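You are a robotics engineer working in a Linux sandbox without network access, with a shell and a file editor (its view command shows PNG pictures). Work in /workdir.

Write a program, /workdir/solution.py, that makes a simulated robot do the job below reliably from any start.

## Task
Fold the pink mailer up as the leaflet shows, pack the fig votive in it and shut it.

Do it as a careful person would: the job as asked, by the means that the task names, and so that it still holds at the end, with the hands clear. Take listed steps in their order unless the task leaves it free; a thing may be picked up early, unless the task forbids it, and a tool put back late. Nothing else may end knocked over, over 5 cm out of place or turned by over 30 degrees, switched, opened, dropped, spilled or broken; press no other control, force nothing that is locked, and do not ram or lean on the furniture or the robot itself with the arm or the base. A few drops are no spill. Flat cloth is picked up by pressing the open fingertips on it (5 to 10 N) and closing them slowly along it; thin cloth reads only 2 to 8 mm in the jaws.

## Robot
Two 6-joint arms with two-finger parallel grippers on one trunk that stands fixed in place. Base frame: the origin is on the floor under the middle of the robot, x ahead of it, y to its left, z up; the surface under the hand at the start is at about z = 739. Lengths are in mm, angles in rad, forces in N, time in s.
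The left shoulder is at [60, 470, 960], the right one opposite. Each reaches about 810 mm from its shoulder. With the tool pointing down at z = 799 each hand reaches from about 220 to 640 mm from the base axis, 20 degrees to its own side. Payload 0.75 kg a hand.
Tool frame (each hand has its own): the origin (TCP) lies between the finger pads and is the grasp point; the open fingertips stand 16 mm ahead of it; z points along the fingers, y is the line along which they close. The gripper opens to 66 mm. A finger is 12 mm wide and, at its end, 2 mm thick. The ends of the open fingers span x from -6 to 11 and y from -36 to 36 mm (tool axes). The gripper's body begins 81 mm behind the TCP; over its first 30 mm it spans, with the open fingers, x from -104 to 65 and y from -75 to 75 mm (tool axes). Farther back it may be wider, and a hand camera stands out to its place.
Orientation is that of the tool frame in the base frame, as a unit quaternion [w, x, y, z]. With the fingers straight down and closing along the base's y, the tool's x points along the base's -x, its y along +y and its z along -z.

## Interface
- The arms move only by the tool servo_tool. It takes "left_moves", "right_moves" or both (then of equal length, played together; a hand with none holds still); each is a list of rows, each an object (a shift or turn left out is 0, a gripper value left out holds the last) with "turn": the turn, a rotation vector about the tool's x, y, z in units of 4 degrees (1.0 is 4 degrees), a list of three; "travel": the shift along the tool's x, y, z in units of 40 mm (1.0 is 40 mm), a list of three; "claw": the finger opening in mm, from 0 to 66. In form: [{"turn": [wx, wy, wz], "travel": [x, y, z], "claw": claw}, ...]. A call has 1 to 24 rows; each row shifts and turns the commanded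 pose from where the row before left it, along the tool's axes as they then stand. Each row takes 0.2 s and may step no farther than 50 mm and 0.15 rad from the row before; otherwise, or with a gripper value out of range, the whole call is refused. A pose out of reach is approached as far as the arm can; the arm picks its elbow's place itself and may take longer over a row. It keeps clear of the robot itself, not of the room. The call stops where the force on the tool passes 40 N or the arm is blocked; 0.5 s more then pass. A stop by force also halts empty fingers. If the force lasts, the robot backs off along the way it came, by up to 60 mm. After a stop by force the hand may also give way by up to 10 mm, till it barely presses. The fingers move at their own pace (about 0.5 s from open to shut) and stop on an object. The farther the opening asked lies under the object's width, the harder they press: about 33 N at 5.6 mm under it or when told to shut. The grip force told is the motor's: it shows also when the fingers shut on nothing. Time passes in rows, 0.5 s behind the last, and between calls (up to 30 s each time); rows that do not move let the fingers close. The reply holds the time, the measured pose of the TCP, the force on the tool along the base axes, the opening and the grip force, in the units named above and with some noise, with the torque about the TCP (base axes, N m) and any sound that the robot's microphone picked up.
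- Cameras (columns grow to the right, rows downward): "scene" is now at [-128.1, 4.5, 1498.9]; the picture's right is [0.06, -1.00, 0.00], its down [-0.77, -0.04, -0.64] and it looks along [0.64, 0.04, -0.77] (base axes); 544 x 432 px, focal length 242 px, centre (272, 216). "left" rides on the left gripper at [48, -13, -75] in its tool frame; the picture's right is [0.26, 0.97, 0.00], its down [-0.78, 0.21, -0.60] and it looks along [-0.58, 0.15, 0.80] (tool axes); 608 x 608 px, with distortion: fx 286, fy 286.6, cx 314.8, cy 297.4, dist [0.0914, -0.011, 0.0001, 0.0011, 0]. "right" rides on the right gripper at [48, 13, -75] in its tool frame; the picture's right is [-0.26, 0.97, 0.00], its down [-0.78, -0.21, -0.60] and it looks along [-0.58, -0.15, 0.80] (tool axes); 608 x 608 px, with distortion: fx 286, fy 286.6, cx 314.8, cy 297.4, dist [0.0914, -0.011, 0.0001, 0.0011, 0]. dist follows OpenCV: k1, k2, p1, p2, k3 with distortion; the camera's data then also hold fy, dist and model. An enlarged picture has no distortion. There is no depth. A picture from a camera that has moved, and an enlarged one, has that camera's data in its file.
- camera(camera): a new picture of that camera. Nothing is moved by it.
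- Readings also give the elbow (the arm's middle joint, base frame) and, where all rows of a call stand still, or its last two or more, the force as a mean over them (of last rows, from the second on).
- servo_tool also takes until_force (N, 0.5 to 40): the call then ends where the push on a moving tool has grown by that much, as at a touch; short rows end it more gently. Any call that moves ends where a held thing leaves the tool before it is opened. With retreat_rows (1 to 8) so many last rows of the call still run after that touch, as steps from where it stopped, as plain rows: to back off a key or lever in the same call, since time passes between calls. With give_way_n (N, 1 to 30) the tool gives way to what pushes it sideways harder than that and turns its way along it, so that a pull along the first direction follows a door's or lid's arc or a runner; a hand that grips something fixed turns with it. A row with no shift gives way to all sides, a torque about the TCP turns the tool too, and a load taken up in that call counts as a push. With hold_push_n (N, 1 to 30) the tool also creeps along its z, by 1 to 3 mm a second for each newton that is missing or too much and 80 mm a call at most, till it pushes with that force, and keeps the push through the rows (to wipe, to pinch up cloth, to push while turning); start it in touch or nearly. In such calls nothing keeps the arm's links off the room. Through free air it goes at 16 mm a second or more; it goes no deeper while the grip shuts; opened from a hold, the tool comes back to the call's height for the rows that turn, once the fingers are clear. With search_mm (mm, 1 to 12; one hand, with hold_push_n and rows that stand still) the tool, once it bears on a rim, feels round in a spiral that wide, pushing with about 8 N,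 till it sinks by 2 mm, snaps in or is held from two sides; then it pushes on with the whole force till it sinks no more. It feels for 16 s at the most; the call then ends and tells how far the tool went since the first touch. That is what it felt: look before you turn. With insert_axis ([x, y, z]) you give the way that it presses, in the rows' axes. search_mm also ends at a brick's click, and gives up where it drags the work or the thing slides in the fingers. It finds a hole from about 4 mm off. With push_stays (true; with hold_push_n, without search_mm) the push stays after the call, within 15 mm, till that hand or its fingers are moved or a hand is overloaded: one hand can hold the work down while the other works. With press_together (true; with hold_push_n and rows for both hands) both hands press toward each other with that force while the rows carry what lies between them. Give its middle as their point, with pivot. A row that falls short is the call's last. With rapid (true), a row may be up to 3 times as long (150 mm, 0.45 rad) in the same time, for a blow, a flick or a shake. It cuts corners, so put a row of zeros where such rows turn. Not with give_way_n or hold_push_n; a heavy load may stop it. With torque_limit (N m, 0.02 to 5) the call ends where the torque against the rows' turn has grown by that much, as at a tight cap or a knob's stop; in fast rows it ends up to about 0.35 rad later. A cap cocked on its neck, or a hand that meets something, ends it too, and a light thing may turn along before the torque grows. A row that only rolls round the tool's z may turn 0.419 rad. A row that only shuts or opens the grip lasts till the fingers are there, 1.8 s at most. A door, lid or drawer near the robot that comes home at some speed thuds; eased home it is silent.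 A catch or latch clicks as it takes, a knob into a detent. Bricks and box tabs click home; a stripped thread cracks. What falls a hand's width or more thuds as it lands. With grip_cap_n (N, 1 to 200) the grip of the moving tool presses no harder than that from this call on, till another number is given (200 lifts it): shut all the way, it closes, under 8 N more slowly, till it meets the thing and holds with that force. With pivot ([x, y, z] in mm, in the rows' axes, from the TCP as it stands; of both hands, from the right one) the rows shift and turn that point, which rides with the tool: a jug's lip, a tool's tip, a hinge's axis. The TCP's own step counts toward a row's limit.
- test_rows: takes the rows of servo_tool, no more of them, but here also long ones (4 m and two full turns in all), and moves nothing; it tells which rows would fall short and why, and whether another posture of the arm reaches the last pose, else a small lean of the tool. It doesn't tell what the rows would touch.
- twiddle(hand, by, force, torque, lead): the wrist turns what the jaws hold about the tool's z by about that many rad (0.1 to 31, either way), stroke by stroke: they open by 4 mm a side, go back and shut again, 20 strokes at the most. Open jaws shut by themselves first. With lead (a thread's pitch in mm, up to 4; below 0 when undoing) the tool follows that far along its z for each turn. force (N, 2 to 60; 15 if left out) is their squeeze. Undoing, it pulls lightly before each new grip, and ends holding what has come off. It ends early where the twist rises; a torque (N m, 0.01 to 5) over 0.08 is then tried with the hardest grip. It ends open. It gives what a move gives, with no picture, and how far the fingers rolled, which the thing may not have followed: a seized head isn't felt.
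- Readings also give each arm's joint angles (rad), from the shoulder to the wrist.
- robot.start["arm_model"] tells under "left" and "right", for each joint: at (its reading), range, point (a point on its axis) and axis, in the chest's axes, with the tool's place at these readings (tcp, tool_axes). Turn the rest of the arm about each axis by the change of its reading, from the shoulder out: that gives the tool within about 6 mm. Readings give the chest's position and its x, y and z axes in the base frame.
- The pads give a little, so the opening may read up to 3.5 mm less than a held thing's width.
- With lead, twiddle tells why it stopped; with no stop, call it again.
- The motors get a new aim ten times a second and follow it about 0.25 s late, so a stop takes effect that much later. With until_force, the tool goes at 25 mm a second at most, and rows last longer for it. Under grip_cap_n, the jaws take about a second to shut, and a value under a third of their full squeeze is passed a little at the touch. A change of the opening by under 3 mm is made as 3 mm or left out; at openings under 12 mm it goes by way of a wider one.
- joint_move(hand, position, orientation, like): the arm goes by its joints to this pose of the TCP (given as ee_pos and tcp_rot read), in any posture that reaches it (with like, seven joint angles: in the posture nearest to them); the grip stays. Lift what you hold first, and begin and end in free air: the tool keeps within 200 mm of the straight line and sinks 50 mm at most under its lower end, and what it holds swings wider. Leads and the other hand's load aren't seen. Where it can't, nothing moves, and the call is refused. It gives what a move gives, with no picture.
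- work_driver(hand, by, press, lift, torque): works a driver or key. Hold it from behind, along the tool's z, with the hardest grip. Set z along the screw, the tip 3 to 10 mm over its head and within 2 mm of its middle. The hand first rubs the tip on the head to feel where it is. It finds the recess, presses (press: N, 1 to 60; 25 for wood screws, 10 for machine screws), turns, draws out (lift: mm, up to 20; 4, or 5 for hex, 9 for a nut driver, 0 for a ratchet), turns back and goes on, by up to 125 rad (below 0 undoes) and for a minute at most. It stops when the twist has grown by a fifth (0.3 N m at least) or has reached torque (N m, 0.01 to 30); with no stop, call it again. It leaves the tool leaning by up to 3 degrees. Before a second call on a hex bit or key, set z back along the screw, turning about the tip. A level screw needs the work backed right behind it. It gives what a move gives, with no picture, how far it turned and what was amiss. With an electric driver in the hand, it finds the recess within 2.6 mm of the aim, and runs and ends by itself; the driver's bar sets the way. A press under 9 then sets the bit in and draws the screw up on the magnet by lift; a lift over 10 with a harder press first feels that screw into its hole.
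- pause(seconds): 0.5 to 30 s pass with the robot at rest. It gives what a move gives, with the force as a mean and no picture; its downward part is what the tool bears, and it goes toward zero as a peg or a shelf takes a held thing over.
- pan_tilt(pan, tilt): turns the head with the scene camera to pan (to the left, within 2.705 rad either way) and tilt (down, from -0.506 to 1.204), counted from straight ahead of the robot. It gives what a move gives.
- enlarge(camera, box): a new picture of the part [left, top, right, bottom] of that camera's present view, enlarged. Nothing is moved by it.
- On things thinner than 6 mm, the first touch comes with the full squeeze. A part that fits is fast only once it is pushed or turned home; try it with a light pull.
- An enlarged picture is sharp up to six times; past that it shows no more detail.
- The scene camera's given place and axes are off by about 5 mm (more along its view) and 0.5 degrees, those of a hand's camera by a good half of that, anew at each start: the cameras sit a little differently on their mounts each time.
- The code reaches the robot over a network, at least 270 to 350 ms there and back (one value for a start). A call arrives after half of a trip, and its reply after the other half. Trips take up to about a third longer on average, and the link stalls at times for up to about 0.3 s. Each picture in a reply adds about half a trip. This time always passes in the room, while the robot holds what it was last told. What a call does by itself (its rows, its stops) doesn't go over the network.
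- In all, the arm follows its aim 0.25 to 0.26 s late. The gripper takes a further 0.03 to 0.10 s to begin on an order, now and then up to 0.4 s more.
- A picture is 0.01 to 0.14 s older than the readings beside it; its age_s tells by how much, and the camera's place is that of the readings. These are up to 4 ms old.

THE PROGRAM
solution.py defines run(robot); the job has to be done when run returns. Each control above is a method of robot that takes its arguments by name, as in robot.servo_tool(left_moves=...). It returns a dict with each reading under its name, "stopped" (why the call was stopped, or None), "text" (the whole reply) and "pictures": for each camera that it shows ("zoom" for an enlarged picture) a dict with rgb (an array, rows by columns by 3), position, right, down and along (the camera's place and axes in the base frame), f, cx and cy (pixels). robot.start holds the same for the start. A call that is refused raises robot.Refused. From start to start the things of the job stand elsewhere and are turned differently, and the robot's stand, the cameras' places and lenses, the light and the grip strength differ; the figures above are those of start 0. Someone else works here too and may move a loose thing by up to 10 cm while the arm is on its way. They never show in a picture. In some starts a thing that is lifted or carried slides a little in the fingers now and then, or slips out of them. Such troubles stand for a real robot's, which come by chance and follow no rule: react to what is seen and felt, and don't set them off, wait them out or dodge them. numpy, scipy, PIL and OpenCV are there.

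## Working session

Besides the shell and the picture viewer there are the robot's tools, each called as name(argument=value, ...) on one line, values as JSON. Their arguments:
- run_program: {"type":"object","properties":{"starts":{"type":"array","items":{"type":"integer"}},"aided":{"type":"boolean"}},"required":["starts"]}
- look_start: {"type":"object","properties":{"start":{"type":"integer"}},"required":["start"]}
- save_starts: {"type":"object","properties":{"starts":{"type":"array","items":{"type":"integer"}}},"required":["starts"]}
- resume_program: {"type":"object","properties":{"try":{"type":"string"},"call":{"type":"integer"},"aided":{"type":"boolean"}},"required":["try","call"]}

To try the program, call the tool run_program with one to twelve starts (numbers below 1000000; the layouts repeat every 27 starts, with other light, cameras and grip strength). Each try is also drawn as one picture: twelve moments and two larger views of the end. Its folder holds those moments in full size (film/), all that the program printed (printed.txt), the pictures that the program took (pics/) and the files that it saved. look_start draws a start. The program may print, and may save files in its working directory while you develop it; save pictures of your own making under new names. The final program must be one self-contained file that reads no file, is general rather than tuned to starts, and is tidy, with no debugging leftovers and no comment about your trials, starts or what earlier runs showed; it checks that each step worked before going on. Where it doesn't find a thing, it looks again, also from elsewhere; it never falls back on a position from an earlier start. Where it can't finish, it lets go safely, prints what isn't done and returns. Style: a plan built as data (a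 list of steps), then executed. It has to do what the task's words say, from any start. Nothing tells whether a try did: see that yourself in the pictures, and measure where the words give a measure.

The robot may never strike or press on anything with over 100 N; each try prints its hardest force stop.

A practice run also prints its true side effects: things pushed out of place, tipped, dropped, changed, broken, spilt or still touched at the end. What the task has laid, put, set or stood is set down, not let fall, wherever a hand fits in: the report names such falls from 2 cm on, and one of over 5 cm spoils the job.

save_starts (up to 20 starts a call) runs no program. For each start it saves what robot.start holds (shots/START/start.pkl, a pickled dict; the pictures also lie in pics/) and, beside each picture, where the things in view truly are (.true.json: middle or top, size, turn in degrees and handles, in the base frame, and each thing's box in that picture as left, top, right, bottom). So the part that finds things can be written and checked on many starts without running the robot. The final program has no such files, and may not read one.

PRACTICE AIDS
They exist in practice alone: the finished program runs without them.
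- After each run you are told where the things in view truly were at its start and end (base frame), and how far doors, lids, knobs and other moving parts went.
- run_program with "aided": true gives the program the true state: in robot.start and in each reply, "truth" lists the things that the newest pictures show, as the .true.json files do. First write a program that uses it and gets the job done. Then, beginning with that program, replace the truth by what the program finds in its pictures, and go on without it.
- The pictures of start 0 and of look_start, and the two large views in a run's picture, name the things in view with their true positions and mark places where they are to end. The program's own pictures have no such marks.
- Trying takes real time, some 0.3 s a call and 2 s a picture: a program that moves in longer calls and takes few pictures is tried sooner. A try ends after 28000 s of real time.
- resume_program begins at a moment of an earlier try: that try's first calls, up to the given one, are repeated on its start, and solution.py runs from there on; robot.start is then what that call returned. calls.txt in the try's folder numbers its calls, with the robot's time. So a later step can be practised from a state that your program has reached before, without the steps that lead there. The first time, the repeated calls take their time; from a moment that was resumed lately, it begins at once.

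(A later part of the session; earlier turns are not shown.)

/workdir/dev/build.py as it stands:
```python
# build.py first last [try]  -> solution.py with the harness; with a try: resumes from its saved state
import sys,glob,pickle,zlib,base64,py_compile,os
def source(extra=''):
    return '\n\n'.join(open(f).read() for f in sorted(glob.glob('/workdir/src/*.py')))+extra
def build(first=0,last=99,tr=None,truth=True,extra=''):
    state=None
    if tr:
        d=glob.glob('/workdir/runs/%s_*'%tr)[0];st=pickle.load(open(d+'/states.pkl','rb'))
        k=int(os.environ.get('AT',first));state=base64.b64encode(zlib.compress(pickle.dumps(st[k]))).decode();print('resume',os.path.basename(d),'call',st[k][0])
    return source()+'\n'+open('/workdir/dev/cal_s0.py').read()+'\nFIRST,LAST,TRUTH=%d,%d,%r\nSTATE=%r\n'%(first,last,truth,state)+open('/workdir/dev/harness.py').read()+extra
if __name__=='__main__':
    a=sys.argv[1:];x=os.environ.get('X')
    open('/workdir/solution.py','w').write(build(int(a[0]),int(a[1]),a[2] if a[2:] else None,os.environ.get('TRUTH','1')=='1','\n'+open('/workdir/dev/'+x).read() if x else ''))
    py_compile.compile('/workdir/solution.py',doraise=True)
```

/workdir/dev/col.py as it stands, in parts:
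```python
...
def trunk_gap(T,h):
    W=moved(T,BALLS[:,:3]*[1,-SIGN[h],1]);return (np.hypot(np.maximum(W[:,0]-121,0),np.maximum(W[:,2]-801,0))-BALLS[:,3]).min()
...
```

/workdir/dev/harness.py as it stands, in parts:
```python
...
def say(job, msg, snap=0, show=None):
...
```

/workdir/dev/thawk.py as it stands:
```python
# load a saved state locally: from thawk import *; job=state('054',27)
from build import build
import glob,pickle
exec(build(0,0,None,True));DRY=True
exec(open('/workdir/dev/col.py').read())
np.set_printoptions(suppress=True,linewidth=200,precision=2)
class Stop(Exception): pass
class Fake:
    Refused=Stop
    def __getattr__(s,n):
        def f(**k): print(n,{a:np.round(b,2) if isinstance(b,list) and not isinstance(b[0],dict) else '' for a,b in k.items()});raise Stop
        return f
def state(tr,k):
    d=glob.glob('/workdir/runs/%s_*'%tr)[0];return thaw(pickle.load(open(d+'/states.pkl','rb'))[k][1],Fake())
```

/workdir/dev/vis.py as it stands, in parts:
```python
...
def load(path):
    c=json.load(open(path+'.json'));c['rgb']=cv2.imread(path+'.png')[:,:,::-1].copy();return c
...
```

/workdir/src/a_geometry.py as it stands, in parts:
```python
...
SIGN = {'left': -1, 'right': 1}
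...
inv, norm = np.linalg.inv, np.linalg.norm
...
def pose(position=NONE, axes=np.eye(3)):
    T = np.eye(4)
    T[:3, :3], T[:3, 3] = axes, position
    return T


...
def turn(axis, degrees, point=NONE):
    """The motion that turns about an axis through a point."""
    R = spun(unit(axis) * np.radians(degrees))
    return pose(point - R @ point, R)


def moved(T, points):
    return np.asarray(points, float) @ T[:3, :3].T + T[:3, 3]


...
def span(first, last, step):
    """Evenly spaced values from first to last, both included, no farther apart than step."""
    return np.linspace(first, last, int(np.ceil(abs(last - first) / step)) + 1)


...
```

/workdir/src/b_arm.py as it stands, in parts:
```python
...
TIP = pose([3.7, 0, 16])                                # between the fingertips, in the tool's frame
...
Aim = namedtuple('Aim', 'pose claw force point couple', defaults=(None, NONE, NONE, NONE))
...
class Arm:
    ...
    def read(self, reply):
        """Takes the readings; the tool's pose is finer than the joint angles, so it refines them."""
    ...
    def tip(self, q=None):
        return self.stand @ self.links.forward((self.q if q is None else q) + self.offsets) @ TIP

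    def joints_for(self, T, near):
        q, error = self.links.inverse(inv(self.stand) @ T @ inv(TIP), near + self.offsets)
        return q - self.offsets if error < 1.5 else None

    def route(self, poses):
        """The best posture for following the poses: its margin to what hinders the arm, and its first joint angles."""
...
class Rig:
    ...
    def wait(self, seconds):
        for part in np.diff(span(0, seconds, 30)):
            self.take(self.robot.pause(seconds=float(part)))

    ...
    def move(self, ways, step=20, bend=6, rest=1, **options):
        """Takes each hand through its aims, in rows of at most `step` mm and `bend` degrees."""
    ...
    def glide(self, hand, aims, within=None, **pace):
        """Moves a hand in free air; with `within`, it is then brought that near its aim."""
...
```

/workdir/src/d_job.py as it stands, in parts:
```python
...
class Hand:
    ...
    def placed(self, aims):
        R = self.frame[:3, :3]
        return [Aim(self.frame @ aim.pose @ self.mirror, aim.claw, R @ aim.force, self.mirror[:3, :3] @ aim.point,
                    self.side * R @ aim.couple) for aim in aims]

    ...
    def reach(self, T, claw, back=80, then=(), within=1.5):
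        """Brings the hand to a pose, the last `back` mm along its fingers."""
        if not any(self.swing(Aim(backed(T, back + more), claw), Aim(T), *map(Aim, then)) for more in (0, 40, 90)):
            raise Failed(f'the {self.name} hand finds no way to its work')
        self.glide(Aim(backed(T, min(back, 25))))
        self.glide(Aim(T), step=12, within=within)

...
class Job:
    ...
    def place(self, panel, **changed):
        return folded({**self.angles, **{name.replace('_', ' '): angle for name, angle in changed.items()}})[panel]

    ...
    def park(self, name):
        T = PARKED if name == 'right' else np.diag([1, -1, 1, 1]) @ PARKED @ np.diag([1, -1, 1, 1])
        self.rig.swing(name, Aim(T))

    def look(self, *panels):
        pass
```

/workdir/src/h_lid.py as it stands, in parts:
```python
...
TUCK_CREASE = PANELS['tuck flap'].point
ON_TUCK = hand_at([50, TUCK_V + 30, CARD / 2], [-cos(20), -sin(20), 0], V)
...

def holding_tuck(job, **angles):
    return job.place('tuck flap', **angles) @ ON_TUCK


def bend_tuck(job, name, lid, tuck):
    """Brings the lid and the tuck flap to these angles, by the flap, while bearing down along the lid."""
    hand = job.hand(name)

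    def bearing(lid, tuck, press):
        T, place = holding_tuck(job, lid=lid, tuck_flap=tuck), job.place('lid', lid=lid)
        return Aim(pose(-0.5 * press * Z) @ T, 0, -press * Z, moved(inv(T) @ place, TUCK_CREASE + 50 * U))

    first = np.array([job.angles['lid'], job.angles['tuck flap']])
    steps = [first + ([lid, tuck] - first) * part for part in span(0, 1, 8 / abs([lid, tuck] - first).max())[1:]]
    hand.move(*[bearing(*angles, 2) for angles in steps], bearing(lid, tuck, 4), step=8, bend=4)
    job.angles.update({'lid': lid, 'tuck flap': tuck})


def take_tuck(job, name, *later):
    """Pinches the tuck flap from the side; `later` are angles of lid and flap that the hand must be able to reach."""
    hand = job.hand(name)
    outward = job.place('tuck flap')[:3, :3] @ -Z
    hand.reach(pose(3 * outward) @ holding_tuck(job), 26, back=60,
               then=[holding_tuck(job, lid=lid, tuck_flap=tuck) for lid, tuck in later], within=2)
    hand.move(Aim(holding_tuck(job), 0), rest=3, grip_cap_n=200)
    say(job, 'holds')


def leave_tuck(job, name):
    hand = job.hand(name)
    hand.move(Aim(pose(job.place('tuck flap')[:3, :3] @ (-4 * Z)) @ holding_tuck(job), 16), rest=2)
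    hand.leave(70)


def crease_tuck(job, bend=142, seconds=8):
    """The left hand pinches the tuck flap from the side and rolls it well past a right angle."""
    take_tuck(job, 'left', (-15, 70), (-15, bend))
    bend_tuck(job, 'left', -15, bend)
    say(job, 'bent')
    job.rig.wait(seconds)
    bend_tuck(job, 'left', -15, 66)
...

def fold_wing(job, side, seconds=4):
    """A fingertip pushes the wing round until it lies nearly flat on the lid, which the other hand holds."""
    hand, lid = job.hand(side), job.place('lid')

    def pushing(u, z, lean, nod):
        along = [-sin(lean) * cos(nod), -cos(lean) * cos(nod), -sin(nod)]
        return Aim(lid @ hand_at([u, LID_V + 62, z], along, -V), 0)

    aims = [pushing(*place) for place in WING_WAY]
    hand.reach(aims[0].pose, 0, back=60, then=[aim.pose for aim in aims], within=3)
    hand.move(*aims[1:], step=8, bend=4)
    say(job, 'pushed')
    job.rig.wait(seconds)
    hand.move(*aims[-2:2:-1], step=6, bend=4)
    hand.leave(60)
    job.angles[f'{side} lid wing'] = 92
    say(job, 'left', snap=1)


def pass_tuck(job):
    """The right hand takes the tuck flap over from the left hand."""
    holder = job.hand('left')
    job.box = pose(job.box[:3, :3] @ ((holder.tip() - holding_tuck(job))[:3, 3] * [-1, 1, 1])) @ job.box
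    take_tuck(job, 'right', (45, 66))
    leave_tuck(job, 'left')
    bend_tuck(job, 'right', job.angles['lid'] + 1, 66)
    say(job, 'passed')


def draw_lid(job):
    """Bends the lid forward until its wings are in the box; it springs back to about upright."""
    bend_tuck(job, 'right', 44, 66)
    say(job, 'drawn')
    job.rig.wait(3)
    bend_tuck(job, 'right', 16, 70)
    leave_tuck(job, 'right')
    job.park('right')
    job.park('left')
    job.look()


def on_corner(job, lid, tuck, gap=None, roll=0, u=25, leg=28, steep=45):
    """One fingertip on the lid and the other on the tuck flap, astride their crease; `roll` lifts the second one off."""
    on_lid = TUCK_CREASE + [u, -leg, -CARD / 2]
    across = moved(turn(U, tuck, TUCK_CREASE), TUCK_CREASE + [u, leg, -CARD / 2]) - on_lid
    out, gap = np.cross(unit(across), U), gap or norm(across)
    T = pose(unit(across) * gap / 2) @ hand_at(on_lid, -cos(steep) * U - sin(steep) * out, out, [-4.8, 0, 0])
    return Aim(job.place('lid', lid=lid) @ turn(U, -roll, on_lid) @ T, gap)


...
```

View /workdir/runs/055_start0/film.png

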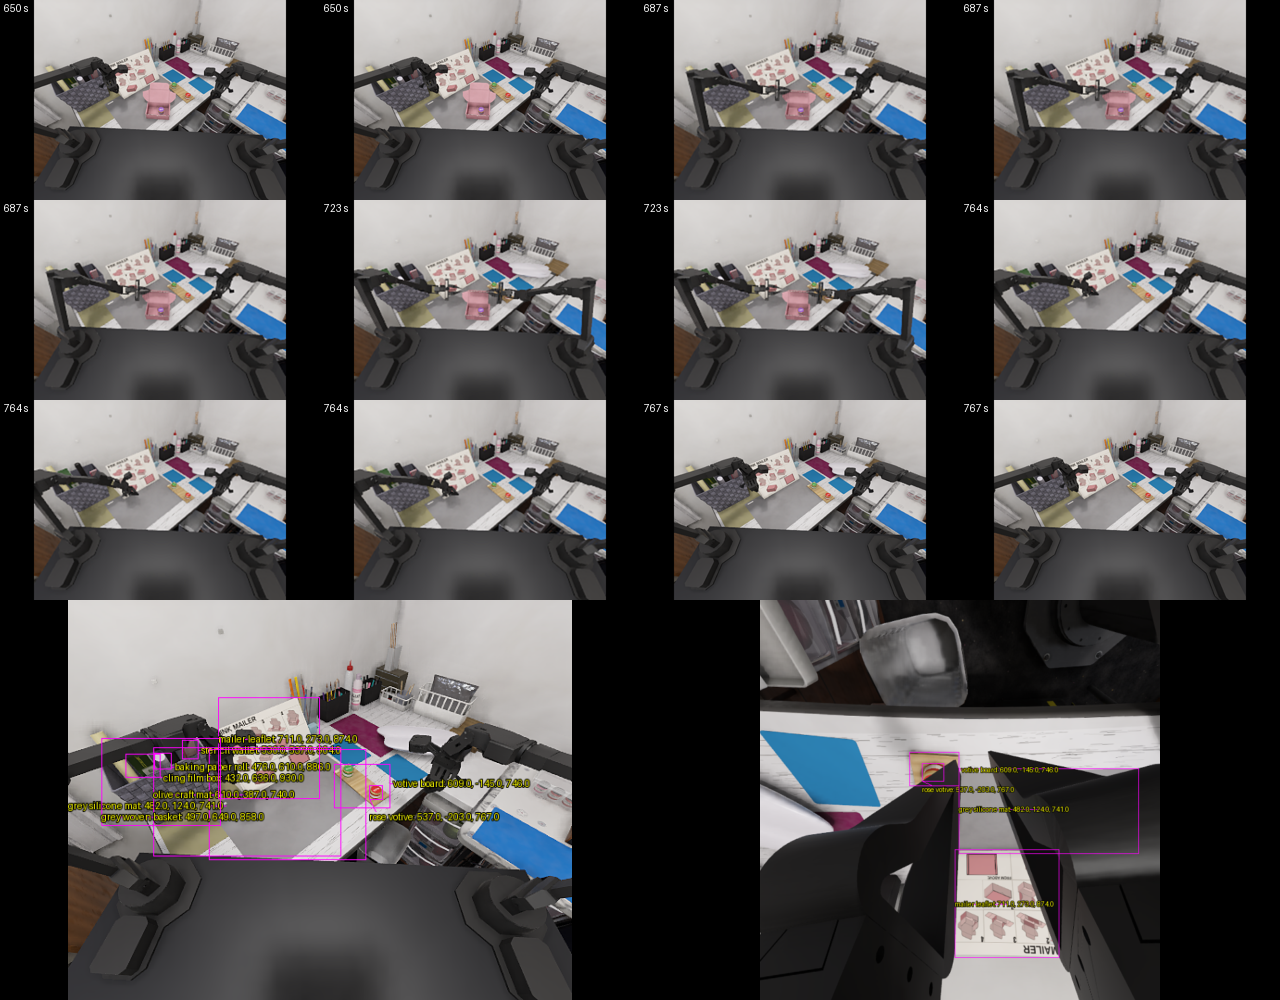

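```bash
cd /workdir; cat dev/sheet.py; ls runs/055_start0/pics runs/055_start0/film; python3 - <<'E'
import pickle,numpy as np
np.set_printoptions(precision=1,suppress=True,linewidth=200)
L=pickle.load(open(f'runs/055_start0/log.pkl','rb'))
for i,(n,k,r) in enumerate(L):
    T={t['name']:t for t in r.get('truth') or []}
    m=T.get('pink mailer')
    if 'right_ee_pos' in r: print(317+i,n,r['t'],r['right_ee_pos'],r['right_finger_gap'],m and (m['centre'],m['tilt']),[T[x].get('now') for x in ('pink mailer lid','pink mailer tuck flap') if x in T])
E
```

```text
import cv2,numpy as np,glob,sys
d=sorted(glob.glob('/workdir/runs/*_start*'))[-1] if len(sys.argv)<2 or sys.argv[1]=='-' else glob.glob('/workdir/runs/%s_*'%sys.argv[1])[0]
f=[x for x in sorted(glob.glob(d+'/pics/*.png')) if '/000_' not in x]
if len(sys.argv)>2: f=eval('f[%s]'%sys.argv[2]) if ':' in sys.argv[2] else [f[int(i)] for i in sys.argv[2].split(',')]
n=len(f);cols=min(n,3 if n<=6 else 4);w=min(608,1600//cols);h=int(w*.8);ims=[]
for x in f:
    im=cv2.imread(x);s=min(w/im.shape[1],h/im.shape[0]);im=cv2.resize(im,None,fx=s,fy=s,interpolation=cv2.INTER_AREA)
    t=np.zeros((h,w,3),np.uint8);t[:im.shape[0],:im.shape[1]]=im[:h,:w];cv2.putText(t,x.split('/')[-1][:-4],(3,16),0,.55,(0,255,0),2);ims.append(t)
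while len(ims)%cols: ims.append(ims[0]*0)
cv2.imwrite('/workdir/pics/a.png',np.vstack([np.hstack(ims[i:i+cols]) for i in range(0,len(ims),cols)]))
runs/055_start0/film:
00_650s.png
01_650s.png
02_687s.png
03_687s.png
04_687s.png
05_723s.png
06_723s.png
07_764s.png
08_764s.png
09_764s.png
10_767s.png
11_767s.png

runs/055_start0/pics:
373_zoom.json
373_zoom.png
391_zoom.json
391_zoom.png
400_zoom.json
400_zoom.png
317 start 709.6 [386.4, -107.0, 912.2] 0.0 ([361.0, 46.0, 742.0], 0) [-24.7, 75.4]
318 servo_tool 711.0 [385.7, -107.8, 911.2] 26.0 ([361.0, 46.0, 742.0], 0) [-24.7, 75.5]
319 joint_move 715.1 [391.4, -72.7, 926.0] 26.0 ([361.0, 46.0, 742.0], 0) [-24.9, 75.6]
320 servo_tool 716.5 [403.3, -37.0, 925.2] 26.0 ([360.0, 46.0, 742.0], 0) [-24.9, 75.6]
321 servo_tool 718.1 [412.4, -14.5, 920.5] 26.0 ([360.0, 46.0, 742.0], 0) [-25.0, 75.7]
322 servo_tool 719.7 [412.0, -13.8, 918.9] 1.9 ([360.0, 46.0, 742.0], 0) [-25.5, 75.9]
323 servo_tool 721.4 [411.8, -13.9, 918.8] 1.9 ([360.0, 46.0, 742.0], 0) [-25.5, 76.1]
324 servo_tool 723.2 [411.6, -13.9, 918.7] 1.9 ([360.0, 46.0, 742.0], 0) [-25.4, 76.2]
325 servo_tool 724.6 [411.9, -14.1, 917.7] 1.9 ([360.0, 46.0, 742.0], 0) [-26.0, 78.3]
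326 servo_tool 725.8 [411.9, -14.4, 917.3] 1.9 ([360.0, 46.0, 742.0], 0) [-26.4, 79.0]
327 joint_move 728.0 [412.2, -14.9, 917.0] 2.0 ([360.0, 46.0, 742.0], 0) [-26.8, 79.5]
328 servo_tool 729.4 [412.2, -15.0, 916.9] 2.0 ([360.0, 46.0, 742.0], 0) [-26.9, 79.7]
329 servo_tool 731.0 [412.3, -15.2, 916.7] 2.0 ([360.0, 46.0, 742.0], 0) [-27.0, 79.9]
330 servo_tool 736.1 [413.6, -16.4, 916.2] 2.0 ([359.0, 46.0, 743.0], 0) [-28.1, 80.7]
331 pause 740.9 [414.0, -16.9, 915.7] 2.0 ([359.0, 45.0, 743.0], 0) [-28.6, 81.2]
332 servo_tool 744.1 [414.0, -16.8, 915.5] 2.0 ([359.0, 45.0, 743.0], 0) [-28.9, 81.4]
333 servo_tool 745.7 [413.9, -16.7, 915.4] 2.0 ([358.0, 45.0, 743.0], 0) [-29.0, 81.4]
335 servo_tool 750.6 [297.8, -10.3, 860.1] 1.9 ([363.0, 48.0, 761.0], 20) [66.6, 63.4]
336 pause 754.4 [297.8, -9.8, 859.9] 1.9 ([364.0, 48.0, 761.0], 19) [66.8, 62.8]
337 servo_tool 757.2 [342.2, -10.3, 898.5] 1.9 ([368.0, 48.0, 766.0], 24) [47.7, 62.6]
338 servo_tool 758.8 [344.5, -10.0, 906.7] 16.2 ([364.0, 48.0, 746.0], 4) [27.1, 70.1]
339 servo_tool 760.6 [319.9, -76.5, 909.4] 16.2 ([335.0, -18.0, 747.0], 4) [25.7, 70.1]
340 joint_move 764.5 [339.8, -291.1, 1012.0] 16.8 ([154.0, -435.0, 80.0], 104) []
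341 joint_move 766.9 [340.2, -290.9, 1013.6] 16.8 ([116.0, -447.0, 61.0], 89) []
```

```bash
cd /workdir; python3 - <<'E'
p='src/h_lid.py';s=open(p).read()
a=s.index("def holding_tuck");b=s.index("def fold_wing")
s=s[:a]+'''def holding_tuck(job, **angles):
    return job.place('tuck flap', **angles) @ ON_TUCK


def bend_tuck(job, name, lid, tuck):
    """Brings the lid and the tuck flap to these angles, by the flap, and bears down a little while the lid is upright."""
    hand = job.hand(name)
    grip = inv(job.place('tuck flap')) @ hand.tip()

    def bearing(lid, tuck):
        T = job.place('tuck flap', lid=lid, tuck_flap=tuck) @ grip
        crease = moved(inv(T) @ job.place('lid', lid=lid), TUCK_CREASE + 50 * U)
        return Aim(T, 0, -np.interp(lid, [0, 30], [3, 0]) * Z, crease)

    first = np.array([job.angles['lid'], job.angles['tuck flap']])
    steps = [first + ([lid, tuck] - first) * part for part in span(0, 1, 8 / abs([lid, tuck] - first).max())[1:]]
    hand.move(*[bearing(*angles) for angles in steps], step=8, bend=4)
    job.angles.update({'lid': lid, 'tuck flap': tuck})


def take_tuck(job, name, grip, *later):
    """Pinches the tuck flap from the side; `later` are angles of lid and flap that the hand must be able to reach."""
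    hand = job.hand(name)
    hand.reach(grip @ pose(-3 * V), 26, back=60, then=[holding_tuck(job, lid=lid, tuck_flap=tuck) for lid, tuck in later], within=2)
    hand.move(Aim(grip, 0), rest=3, grip_cap_n=200)
    say(job, 'holds')


def leave_tuck(job, name):
    """Opens, and goes off over the flap's free edge and to the side."""
    hand = job.hand(name)
    clear = hand.tip() @ pose(-6 * V)
    hand.move(Aim(clear, 30), rest=3)
    hand.glide(Aim(clear @ pose([25, 0, -12])), Aim(clear @ pose([35, 0, -70])), step=10)


def crease_tuck(job, bend=142, seconds=8):
    """The left hand pinches the tuck flap from the side and rolls it well past a right angle."""
    take_tuck(job, 'left', holding_tuck(job), (-18, 70), (-18, bend))
    bend_tuck(job, 'left', -18, bend)
    say(job, 'bent')
    job.rig.wait(seconds)
    bend_tuck(job, 'left', -18, 66)
    job.look()


'''+s[b:]
a=s.index("def pass_tuck");b=s.index("def on_corner")
s=s[:a]+'''def pass_tuck(job):
    """The right hand takes the tuck flap over from the left hand."""
    job.look()
    take_tuck(job, 'right', job.hand('left').tip(), (45, 66))
    leave_tuck(job, 'left')
    job.look()


def draw_lid(job):
    """Bends the lid forward until its wings are in the box; it springs back to about upright."""
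    job.park('left')
    job.look()
    bend_tuck(job, 'right', 15, 70)
    job.look()
    bend_tuck(job, 'right', 46, 70)
    say(job, 'drawn')
    job.rig.wait(3)
    job.look()
    bend_tuck(job, 'right', 16, 70)
    say(job, 'back')
    leave_tuck(job, 'right')
    say(job, 'left')
    job.park('right')
    job.look()


'''+s[b:]
open(p,'w').write(s)
E
cd dev; python3 - <<'E'
from thawk import *
job=state('054',27)
T=inv(job.place('tuck flap'))@holding_tuck(job);print(T)
E
python3 dry2.py 25 30 0 | cut -c1-400; python3 build.py 27 30 054
```

```text
[[ -0.34   0.    -0.94  50.  ]
 [  0.94  -0.    -0.34 255.4 ]
 [  0.    -1.    -0.     1.5 ]
 [  0.     0.     0.     1.  ]]
-149.7987899428398 24
2 0
2 0
start 0 [392.  53.] 268 calls 552 s
    25 crease the tuck flap: l body/leaflet 6; ~l body/leaflet 6
    30 tuck the lid in: l rail/lid 1; l rail/tuck flap 4; l rail/left lid wing 0; l cam/tuck flap -11; l body/tuck flap 6
resume 054_start0 call 317
```

```bash
cd /workdir; sed -i 's/grip @ pose(-3 \* V)/grip @ pose(3 * V)/; s/hand.tip() @ pose(-6 \* V)/hand.tip() @ pose(5 * V)/' src/h_lid.py; python3 dev/build.py 27 30 054
```

```text
resume 054_start0 call 317
```

resume_program(try="054_start0", call=317, aided=true)

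```text
start 0: the program ran to its end; ended at 794 s after 41 calls; force stops 0; side effects: vt mailer lid is still touched; vt mailer flap is still touched; picture: runs/056_start0/film.png
truly, at the start (base frame, mm): pink mailer middle [392.0, 53.0, 742.0], turned -45.0 degrees; fig votive middle [608.0, -151.0, 768.0], turned 139.0 degrees; pink mailer inside top [395.0, 56.0, 744.0], turned -45.0 degrees; pink mailer left back ear middle [375.0, 191.0, 743.0], turned to -0.0 degrees (shut 90.0, open 0.0); pink mailer left lid wing middle [444.0, 244.0, 743.0], turned to 0.0 degrees (shut 90.0, open 0.0); pink mailer left outer wall middle [309.0, 137.0, 742.0], turned to -0.0 degrees (shut 90.0, open 0.0); pink mailer left wall top middle [286.0, 160.0, 742.0], turned to -0.0 degrees (shut 90.0, open 0.0); pink mailer back wall middle [453.0, 114.0, 743.0], turned to 0.2 degrees (shut 90.0, open 0.0); pink mailer left inner wall middle [263.0, 183.0, 742.0], turned to -0.0 degrees (shut 90.0, open 0.0); grey silicone mat middle [482.0, 125.0, 741.0], turned -135.0 degrees; pink mailer lid middle [513.0, 174.0, 743.0], turned to 0.1 degrees (shut 90.0, open 0.0); pink mailer right front ear middle [410.0, -84.0, 742.0], turned to 0.0 degrees (shut 90.0, open 0.0); pink mailer front wall middle [332.0, -7.0, 742.0], turned to 0.0 degrees (shut 90.0, open 0.0); pink mailer left front ear middle [255.0, 71.0, 742.0], turned to 0.0 degrees (shut 90.0, open 0.0); pink mailer tuck flap middle [570.0, 231.0, 744.0], turned to -0.0 degrees (shut 90.0, open 0.0); pink mailer right outer wall middle [476.0, -30.0, 742.0], turned to -0.0 degrees (shut 90.0, open 0.0)
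truly, at the end (base frame, mm): pink mailer middle [356.0, 46.0, 742.0], turned -92.0 degrees; fig votive middle [366.0, 24.0, 761.0], turned 105.0 degrees; pink mailer inside top [360.0, 46.0, 744.0], turned -92.0 degrees; pink mailer tuck flap middle [314.0, 48.0, 831.0], turned to 116.3 degrees (shut 90.0, open 0.0); pink mailer lid middle [363.0, 46.0, 829.0], turned to 58.2 degrees (shut 90.0, open 0.0); pink mailer left lid wing middle [355.0, 120.0, 811.0], turned to 98.2 degrees (shut 90.0, open 0.0); pink mailer left wall top middle [359.0, 131.0, 802.0], turned to 82.6 degrees (shut 90.0, open 0.0); pink mailer front wall middle [299.0, 49.0, 771.0], turned to 89.5 degrees (shut 90.0, open 0.0); pink mailer left inner wall middle [359.0, 128.0, 773.0], turned to 96.6 degrees (shut 90.0, open 0.0); pink mailer left outer wall middle [359.0, 135.0, 772.0], turned to 89.6 degrees (shut 90.0, open 0.0); pink mailer right lid wing middle [348.0, -29.0, 811.0], turned to 92.8 degrees (shut 90.0, open 0.0); pink mailer back wall middle [411.0, 44.0, 772.0], turned to 91.3 degrees (shut 90.0, open 0.0); pink mailer right wall top middle [352.0, -39.0, 802.0], turned to 81.6 degrees (shut 90.0, open 0.0); pink mailer right front ear middle [320.0, -38.0, 771.0], turned to 89.5 degrees (shut 90.0, open 0.0); pink mailer right inner wall middle [352.0, -35.0, 773.0], turned to 97.6 degrees (shut 90.0, open 0.0); pink mailer right outer wall middle [352.0, -42.0, 772.0], turned to 89.6 degrees (shut 90.0, open 0.0)
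truly, parts that move: pink mailer left back ear turns from 90 (shut) to 0 (open) degrees: -0 at the start, -0 to 89.5 on the way, 89.5 at the end; pink mailer left lid wing turns from 90 (shut) to 0 (open) degrees: 0 at the start, -1.4 to 168.3 on the way, 98.2 at the end; pink mailer left outer wall turns from 90 (shut) to 0 (open) degrees: -0 at the start, -0 to 89.6 on the way, 89.6 at the end; pink mailer left wall top turns from 90 (shut) to 0 (open) degrees: -0 at the start, -0 to 82.6 on the way, 82.6 at the end; pink mailer back wall turns from 90 (shut) to 0 (open) degrees: 0.2 at the start, 0.2 to 91.3 on the way, 91.3 at the end; pink mailer left inner wall turns from 90 (shut) to 0 (open) degrees: -0 at the start, -0 to 96.6 on the way, 96.6 at the end; pink mailer lid turns from 90 (shut) to 0 (open) degrees: 0.1 at the start, -26.1 to 58.2 on the way, 58.2 at the end; pink mailer right front ear turns from 90 (shut) to 0 (open) degrees: 0 at the start, 0 to 89.5 on the way, 89.5 at the end
== 27 pass the tuck flap to the right hand (call 317, t=710)
look box -3,-6,0 1/0 fig 20,5,20/0 b=91 lid=-25 tuck=75 Lbe=90 Llidw=-1 Lo=90 Lt=83 Li=97 Rbe=90 Rlidw=93 Ro=90 Rt=82 Ri=98 
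holds box 1,-1,0 0/0 |l -49,77,178 e-3,5,-5 r0,1,1 F1,2,4 g2 |r 49,77,180 e0,0,1 r0,0,0 F-1,4,4 g2 
look box 1,-2,0 0/0 b=91 lid=-26 tuck=76 Lbe=90 Llidw=-1 Lo=90 Lt=83 Rfe=90 Rbe=90 Rlidw=93 Ro=90 Rt=82 Ri=98 
== 28 fold the left wing (call 326, t=725)
pushed box 0,-1,0 0/0 fig 22,10,20/0 Lfe=90 Llidw=168 |l -43,70,121 e0,0,-1 r0,0,0 F-4,-6,2 g0 |r 48,78,179 e0,-1,0 r0,0,0 F-1,2,4 g2 
left box 0,-1,0 0/0 Llidw=98 |l -137,50,171 e1,0,0 r0,0,0 F3,7,-4 g0 |r 48,78,179 e0,0,0 r0,0,0 F0,1,4 g2 
== 29 draw the lid forward (call 335, t=747)
look box 0,-1,0 0/0 f=90 b=91 lid=-26 tuck=77 Lbe=90 Llidw=98 Lt=83 Rfe=90 Rbe=90 Rlidw=93 Ro=90 Rt=82 Ri=98 
look box 0,-2,0 -1/0 fig 22,8,20/0 f=90 b=91 lid=12 tuck=73 Llidw=98 Lt=83 Li=97 Rfe=90 Rbe=90 Rlidw=93 Ro=90 Rt=82 Ri=98 
drawn box 0,-1,0 -1/0 lid=44 |r 48,-51,125 e0,1,3 r0,0,0 F4,-1,8 g2 
look box -1,-1,0 -1/0 f=90 b=91 lid=44 tuck=72 Lfe=90 Llidw=98 Lt=83 Rfe=90 Rbe=90 Rlidw=93 Ro=90 Rt=82 Ri=98 
back box 0,0,0 1/0 lid=18 tuck=69 |r 48,-8,167 e-1,-1,0 r0,0,0 F1,-2,0 g2 
left box 0,0,0 1/0 |r 102,-61,177 e0,3,1 r0,0,0 F-5,3,-7 g30 
look box 0,0,0 1/0 lid=18 tuck=70 Lfe=90 Lbe=90 Llidw=98 Lo=90 Lt=83 Li=97 Rlidw=93 Ro=90 Rt=82 
== 30 tuck the lid in (call 347, t=772)
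astride box 0,0,0 0/0 |l -21,16,164 e0,0,0 r0,0,0 F0,1,3 g62 
half box 0,0,0 0/0 lid=23 tuck=89 |l -22,8,148 e0,0,0 r0,0,0 F3,8,-3 g42 
squeezed box 0,0,0 0/0 tuck=114 |l -21,10,145 e1,-1,2 r0,0,0 F4,4,-2 g30 
lower box 0,0,0 0/0 lid=29 |l -20,1,139 e2,0,3 r0,0,0 F4,6,-2 g30 
lower box 0,0,0 0/0 lid=39 |l -20,-12,129 e1,-1,4 r0,0,0 F5,5,-2 g31 
lower box 0,0,0 0/0 lid=47 tuck=116 |l -19,-21,118 e2,1,5 r0,0,0 F3,4,-1 g31 
lower box 0,1,0 0/0 lid=58 |l -19,-31,100 e2,-1,2 r0,0,0 F3,1,5 g31 
FAILED the left hand cannot reach its work ['tuck_in:1002', 'move:438', 'move:359']
```

```bash
cd /workdir/dev; python3 - <<'E'
from thawk import *
job=state('056',30)
print(job.box[:3,3],job.angles['lid'],job.angles['tuck flap'],job.rig.arms['left'].links.range)
for name in SIGN:
  h=job.hand(name)
  for steep in (25,35,45,55,65):
    for flip in (0,1):
      W=[on_corner(job,14,62,62,steep=steep)]+[on_corner(job,a,118,steep=steep) for a in (18,35,50,60,69)]+[on_corner(job,69,118,44,22,steep=steep),on_corner(job,69,118,56,48,steep=steep),on_corner(job,93,118,56,72,steep=steep)]
      if flip: W=[w._replace(pose=w.pose@turn(Z,180)) for w in W]
      P=[a.pose for a in h.placed(W)]
      m,q=h.arm.route(P)
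      if q is None: print(name,steep,flip,'none');continue
      Q=[]
      for T in P: q=h.arm.joints_for(T,q);Q.append(q)
      Q=np.array(Q);print(name,steep,flip,'%.2f'%m,Q.min(0),Q.max(0),'trunk %d'%min(trunk_gap(T@inv(TIP),name) for T in P))
E
cd ..; python3 dev/sheet.py 056 -3:
```

```text
[355.  46. 741.] 17.5 70.2 [[-3.05  3.05]
 [-1.82  1.22]
 [ 0.03  3.11]
 [-3.05  3.05]
 [-1.83  2.2 ]
 [-3.05  3.05]]
left 25 0 0.21 [ 0.51  0.43  1.78  1.45  0.82 -0.56] [0.79 0.61 2.32 2.55 1.19 1.68] trunk 65
left 25 1 0.31 [ 0.51  0.41  1.75 -1.7  -1.27 -0.56] [ 0.8   0.59  2.33 -0.58 -0.87  1.7 ] trunk 50
left 35 0 -0.08 [ 0.53  0.36  1.64  1.24  0.56 -0.63] [0.88 0.59 2.34 2.76 1.24 1.86] trunk 67
left 35 1 0.20 [ 0.53  0.34  1.61 -1.91 -1.32 -0.63] [ 0.9   0.6   2.34 -0.36 -0.61  1.89] trunk 43
left 45 0 none
left 45 1 -0.06 [ 0.56  0.29  1.44 -2.13 -1.41 -0.81] [ 1.01  0.64  2.31 -0.04 -0.35  2.05] trunk 38
left 55 0 -0.20 [ 0.59  0.28  1.29  0.17 -0.43  1.04] [1.08 0.69 2.26 1.44 1.45 2.23] trunk 61
left 55 1 -0.15 [ 0.59  0.28  1.25  0.29 -0.42 -1.95] [ 1.1   0.71  2.24  1.3   1.46 -0.95] trunk 35
left 65 0 none
left 65 1 -0.17 [ 0.63  0.3   1.04 -1.85  0.19 -1.13] [1.17 0.8  2.15 0.77 1.62 1.17] trunk 33
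right 25 0 -0.05 [ 0.7   0.55  1.6   1.53  0.66 -0.61] [1.02 0.7  2.06 2.77 1.04 1.73] trunk 59
right 25 1 0.31 [ 0.7   0.53  1.57 -1.63 -1.08 -0.61] [ 1.04  0.69  2.06 -0.35 -0.68  1.76] trunk 42
right 35 0 none
right 35 1 0.08 [ 0.7   0.49  1.41 -1.88 -1.15 -0.77] [ 1.11  0.71  2.04 -0.09 -0.41  2.  ] trunk 35
right 45 0 none
right 45 1 -0.32 [ 0.72  0.47  1.2  -2.22 -1.28 -1.14] [ 1.18  0.78  1.98  0.36 -0.15  2.2 ] trunk 32
right 55 0 none
right 55 1 none
right 65 0 none
right 65 1 0.09 [ 0.76  0.52  0.53 -1.4   0.39 -0.84] [1.29 1.07 1.75 0.78 1.67 0.73] trunk 29
```

View /workdir/pics/a.png

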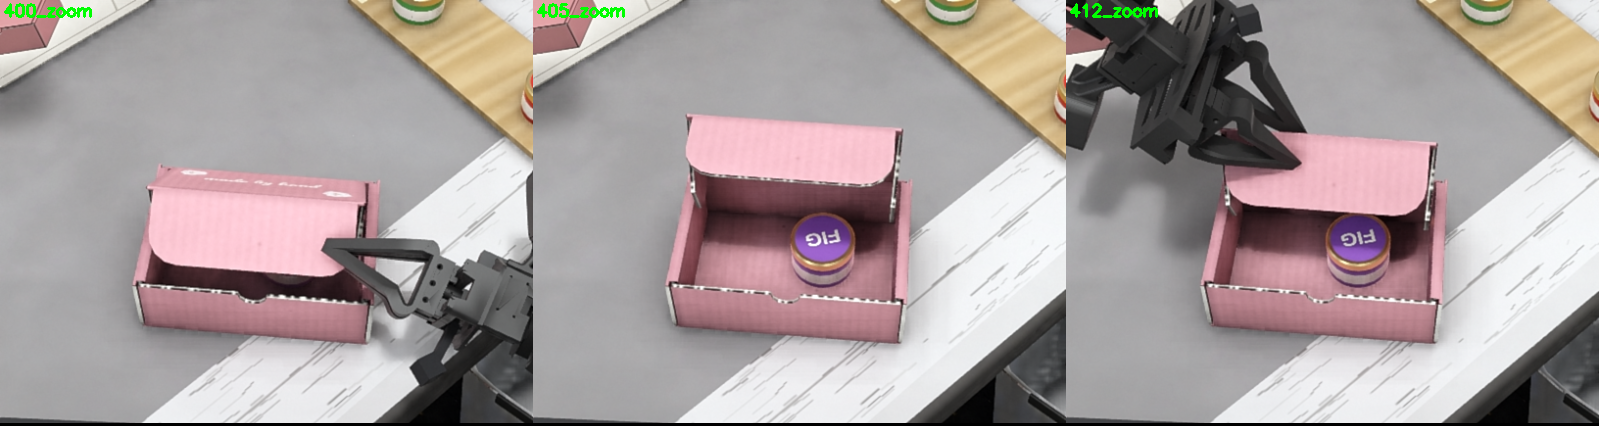

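```bash
cd /workdir; sed -i 's/u=25, leg=28, steep=45/u=28, leg=28, steep=26/' src/h_lid.py; python3 dev/build.py 30 30 056
```

```text
resume 056_start0 call 347
```

resume_program(try="056_start0", call=347, aided=true)

```text
start 0: the program ran to its end; ended at 831 s after 23 calls; force stops 0; side effects: none; picture: runs/057_start0/film.png
truly, at the start (base frame, mm): pink mailer middle [392.0, 53.0, 742.0], turned -45.0 degrees; fig votive middle [608.0, -151.0, 768.0], turned 139.0 degrees; pink mailer inside top [395.0, 56.0, 744.0], turned -45.0 degrees; pink mailer left back ear middle [375.0, 191.0, 743.0], turned to -0.0 degrees (shut 90.0, open 0.0); pink mailer left lid wing middle [444.0, 244.0, 743.0], turned to 0.0 degrees (shut 90.0, open 0.0); pink mailer left outer wall middle [309.0, 137.0, 742.0], turned to -0.0 degrees (shut 90.0, open 0.0); pink mailer left wall top middle [286.0, 160.0, 742.0], turned to -0.0 degrees (shut 90.0, open 0.0); pink mailer back wall middle [453.0, 114.0, 743.0], turned to 0.2 degrees (shut 90.0, open 0.0); pink mailer left inner wall middle [263.0, 183.0, 742.0], turned to -0.0 degrees (shut 90.0, open 0.0); grey silicone mat middle [482.0, 125.0, 741.0], turned -135.0 degrees; pink mailer lid middle [513.0, 174.0, 743.0], turned to 0.1 degrees (shut 90.0, open 0.0); pink mailer right front ear middle [410.0, -84.0, 742.0], turned to 0.0 degrees (shut 90.0, open 0.0); pink mailer front wall middle [332.0, -7.0, 742.0], turned to 0.0 degrees (shut 90.0, open 0.0); pink mailer left front ear middle [255.0, 71.0, 742.0], turned to 0.0 degrees (shut 90.0, open 0.0); pink mailer tuck flap middle [570.0, 231.0, 744.0], turned to -0.0 degrees (shut 90.0, open 0.0); pink mailer right outer wall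 middle [476.0, -30.0, 742.0], turned to -0.0 degrees (shut 90.0, open 0.0)
truly, at the end (base frame, mm): pink mailer middle [356.0, 47.0, 742.0], turned -92.0 degrees; fig votive middle [366.0, 25.0, 761.0], turned 105.0 degrees; pink mailer inside top [360.0, 47.0, 744.0], turned -92.0 degrees; pink mailer lid middle [356.0, 47.0, 799.0], turned to 90.7 degrees (shut 90.0, open 0.0); pink mailer left wall top middle [359.0, 132.0, 802.0], turned to 82.7 degrees (shut 90.0, open 0.0); pink mailer front wall middle [299.0, 49.0, 771.0], turned to 89.1 degrees (shut 90.0, open 0.0); pink mailer tuck flap middle [302.0, 49.0, 771.0], turned to 88.9 degrees (shut 90.0, open 0.0); pink mailer left lid wing middle [359.0, 121.0, 778.0], turned to 98.2 degrees (shut 90.0, open 0.0); pink mailer left inner wall middle [359.0, 128.0, 773.0], turned to 96.5 degrees (shut 90.0, open 0.0); pink mailer left outer wall middle [359.0, 135.0, 772.0], turned to 89.6 degrees (shut 90.0, open 0.0); pink mailer back wall middle [411.0, 45.0, 772.0], turned to 91.3 degrees (shut 90.0, open 0.0); pink mailer right wall top middle [352.0, -38.0, 802.0], turned to 81.6 degrees (shut 90.0, open 0.0); pink mailer right lid wing middle [353.0, -29.0, 778.0], turned to 92.8 degrees (shut 90.0, open 0.0); pink mailer right front ear middle [320.0, -37.0, 771.0], turned to 89.5 degrees (shut 90.0, open 0.0); pink mailer right inner wall middle [352.0, -34.0, 773.0], turned to 97.6 degrees (shut 90.0, open 0.0); pink mailer right outer wall middle [352.0, -42.0, 772.0], turned to 89.6 degrees (shut 90.0, open 0.0)
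truly, parts that move: pink mailer left back ear turns from 90 (shut) to 0 (open) degrees: -0 at the start, -0 to 90.1 on the way, 89.5 at the end; pink mailer left lid wing turns from 90 (shut) to 0 (open) degrees: 0 at the start, -1.4 to 168.3 on the way, 98.2 at the end; pink mailer left outer wall turns from 90 (shut) to 0 (open) degrees: -0 at the start, -0 to 90.5 on the way, 89.6 at the end; pink mailer left wall top turns from 90 (shut) to 0 (open) degrees: -0 at the start, -0 to 82.7 on the way, 82.7 at the end; pink mailer back wall turns from 90 (shut) to 0 (open) degrees: 0.2 at the start, 0.2 to 91.3 on the way, 91.3 at the end; pink mailer left inner wall turns from 90 (shut) to 0 (open) degrees: -0 at the start, -0 to 96.6 on the way, 96.5 at the end; pink mailer lid turns from 90 (shut) to 0 (open) degrees: 0.1 at the start, -26.1 to 90.8 on the way, 90.7 at the end; pink mailer right front ear turns from 90 (shut) to 0 (open) degrees: 0 at the start, 0 to 89.5 on the way, 89.5 at the end
== 30 tuck the lid in (call 347, t=772)
astride box 0,0,0 0/0 fig 22,11,20/0 f=90 b=91 lid=18 tuck=70 Lfe=90 Lbe=90 Llidw=98 Lo=90 Lt=83 Li=97 Rlidw=93 Rt=82 Ri=98 |l -25,16,164 e1,0,-1 r0,0,0 F-3,-6,3 g62 
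half box -1,-1,0 0/0 lid=22 tuck=88 |l -26,8,150 e0,0,1 r0,0,0 F3,5,-3 g42 
squeezed box -1,-1,0 0/0 tuck=114 |l -25,11,148 e1,-1,4 r0,0,0 F2,6,-2 g30 
lower box -1,-1,0 0/0 lid=28 tuck=115 |l -25,1,141 e1,0,4 r0,0,0 F3,6,-3 g30 
lower box -1,-1,0 0/0 lid=38 |l -25,-12,131 e1,0,4 r0,0,0 F2,5,-2 g30 
lower box -1,0,0 0/0 lid=48 tuck=116 |l -24,-22,116 e2,0,2 r0,0,0 F-1,0,6 g31 
lower box -1,0,0 0/0 lid=58 |l -24,-31,102 e2,-1,3 r0,0,0 F1,1,6 g31 
lower box -1,0,0 0/0 lid=68 Rfe=90 |l -24,-37,85 e2,-1,2 r0,0,0 F3,1,5 g31 
in box -1,0,0 0/0 |l -24,-37,85 e2,-1,2 r0,0,0 F3,1,5 g31 
off box -1,1,0 0/0 tuck=104 |l -25,-46,100 e0,3,2 r0,0,0 F-3,-4,6 g56 
press box -1,1,0 0/0 lid=75 tuck=101 |l -26,-50,91 e0,1,2 r0,0,0 F0,1,5 g56 
press box -1,1,0 0/0 lid=82 tuck=97 |l -25,-52,81 e0,1,2 r0,0,0 F1,2,5 g56 
press box -1,1,0 0/0 lid=91 tuck=89 |l -26,-53,69 e0,1,0 r1,0,0 F-4,-4,10 g55 
press box -1,1,0 0/0 |l -25,-52,69 e1,1,4 r1,0,0 F-6,-7,14 g55 
home box -1,1,0 0/0 |l -25,-52,69 e1,1,4 r1,0,0 F-6,-7,14 g55 
look box -1,1,0 0/0 f=89 b=91 lid=91 tuck=89 Lfe=90 Lbe=90 Llidw=98 Lo=90 Lt=83 Li=96 Rfe=90 Rlidw=93 Rt=82 
look box 0,0,0 0/0 f=89 b=91 lid=91 tuck=89 Lfe=90 Lbe=90 Llidw=98 Lo=90 Lt=83 Li=96 Rfe=90 Rlidw=93 Rt=82
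```

```bash
cd /workdir; python3 dev/sheet.py 057 -4: ; grep -i heard runs/057_start0/printed.txt; ls pics | head -50
```

```text
a.png
b.png
grid0.png
grid1.png
grid2.png
```

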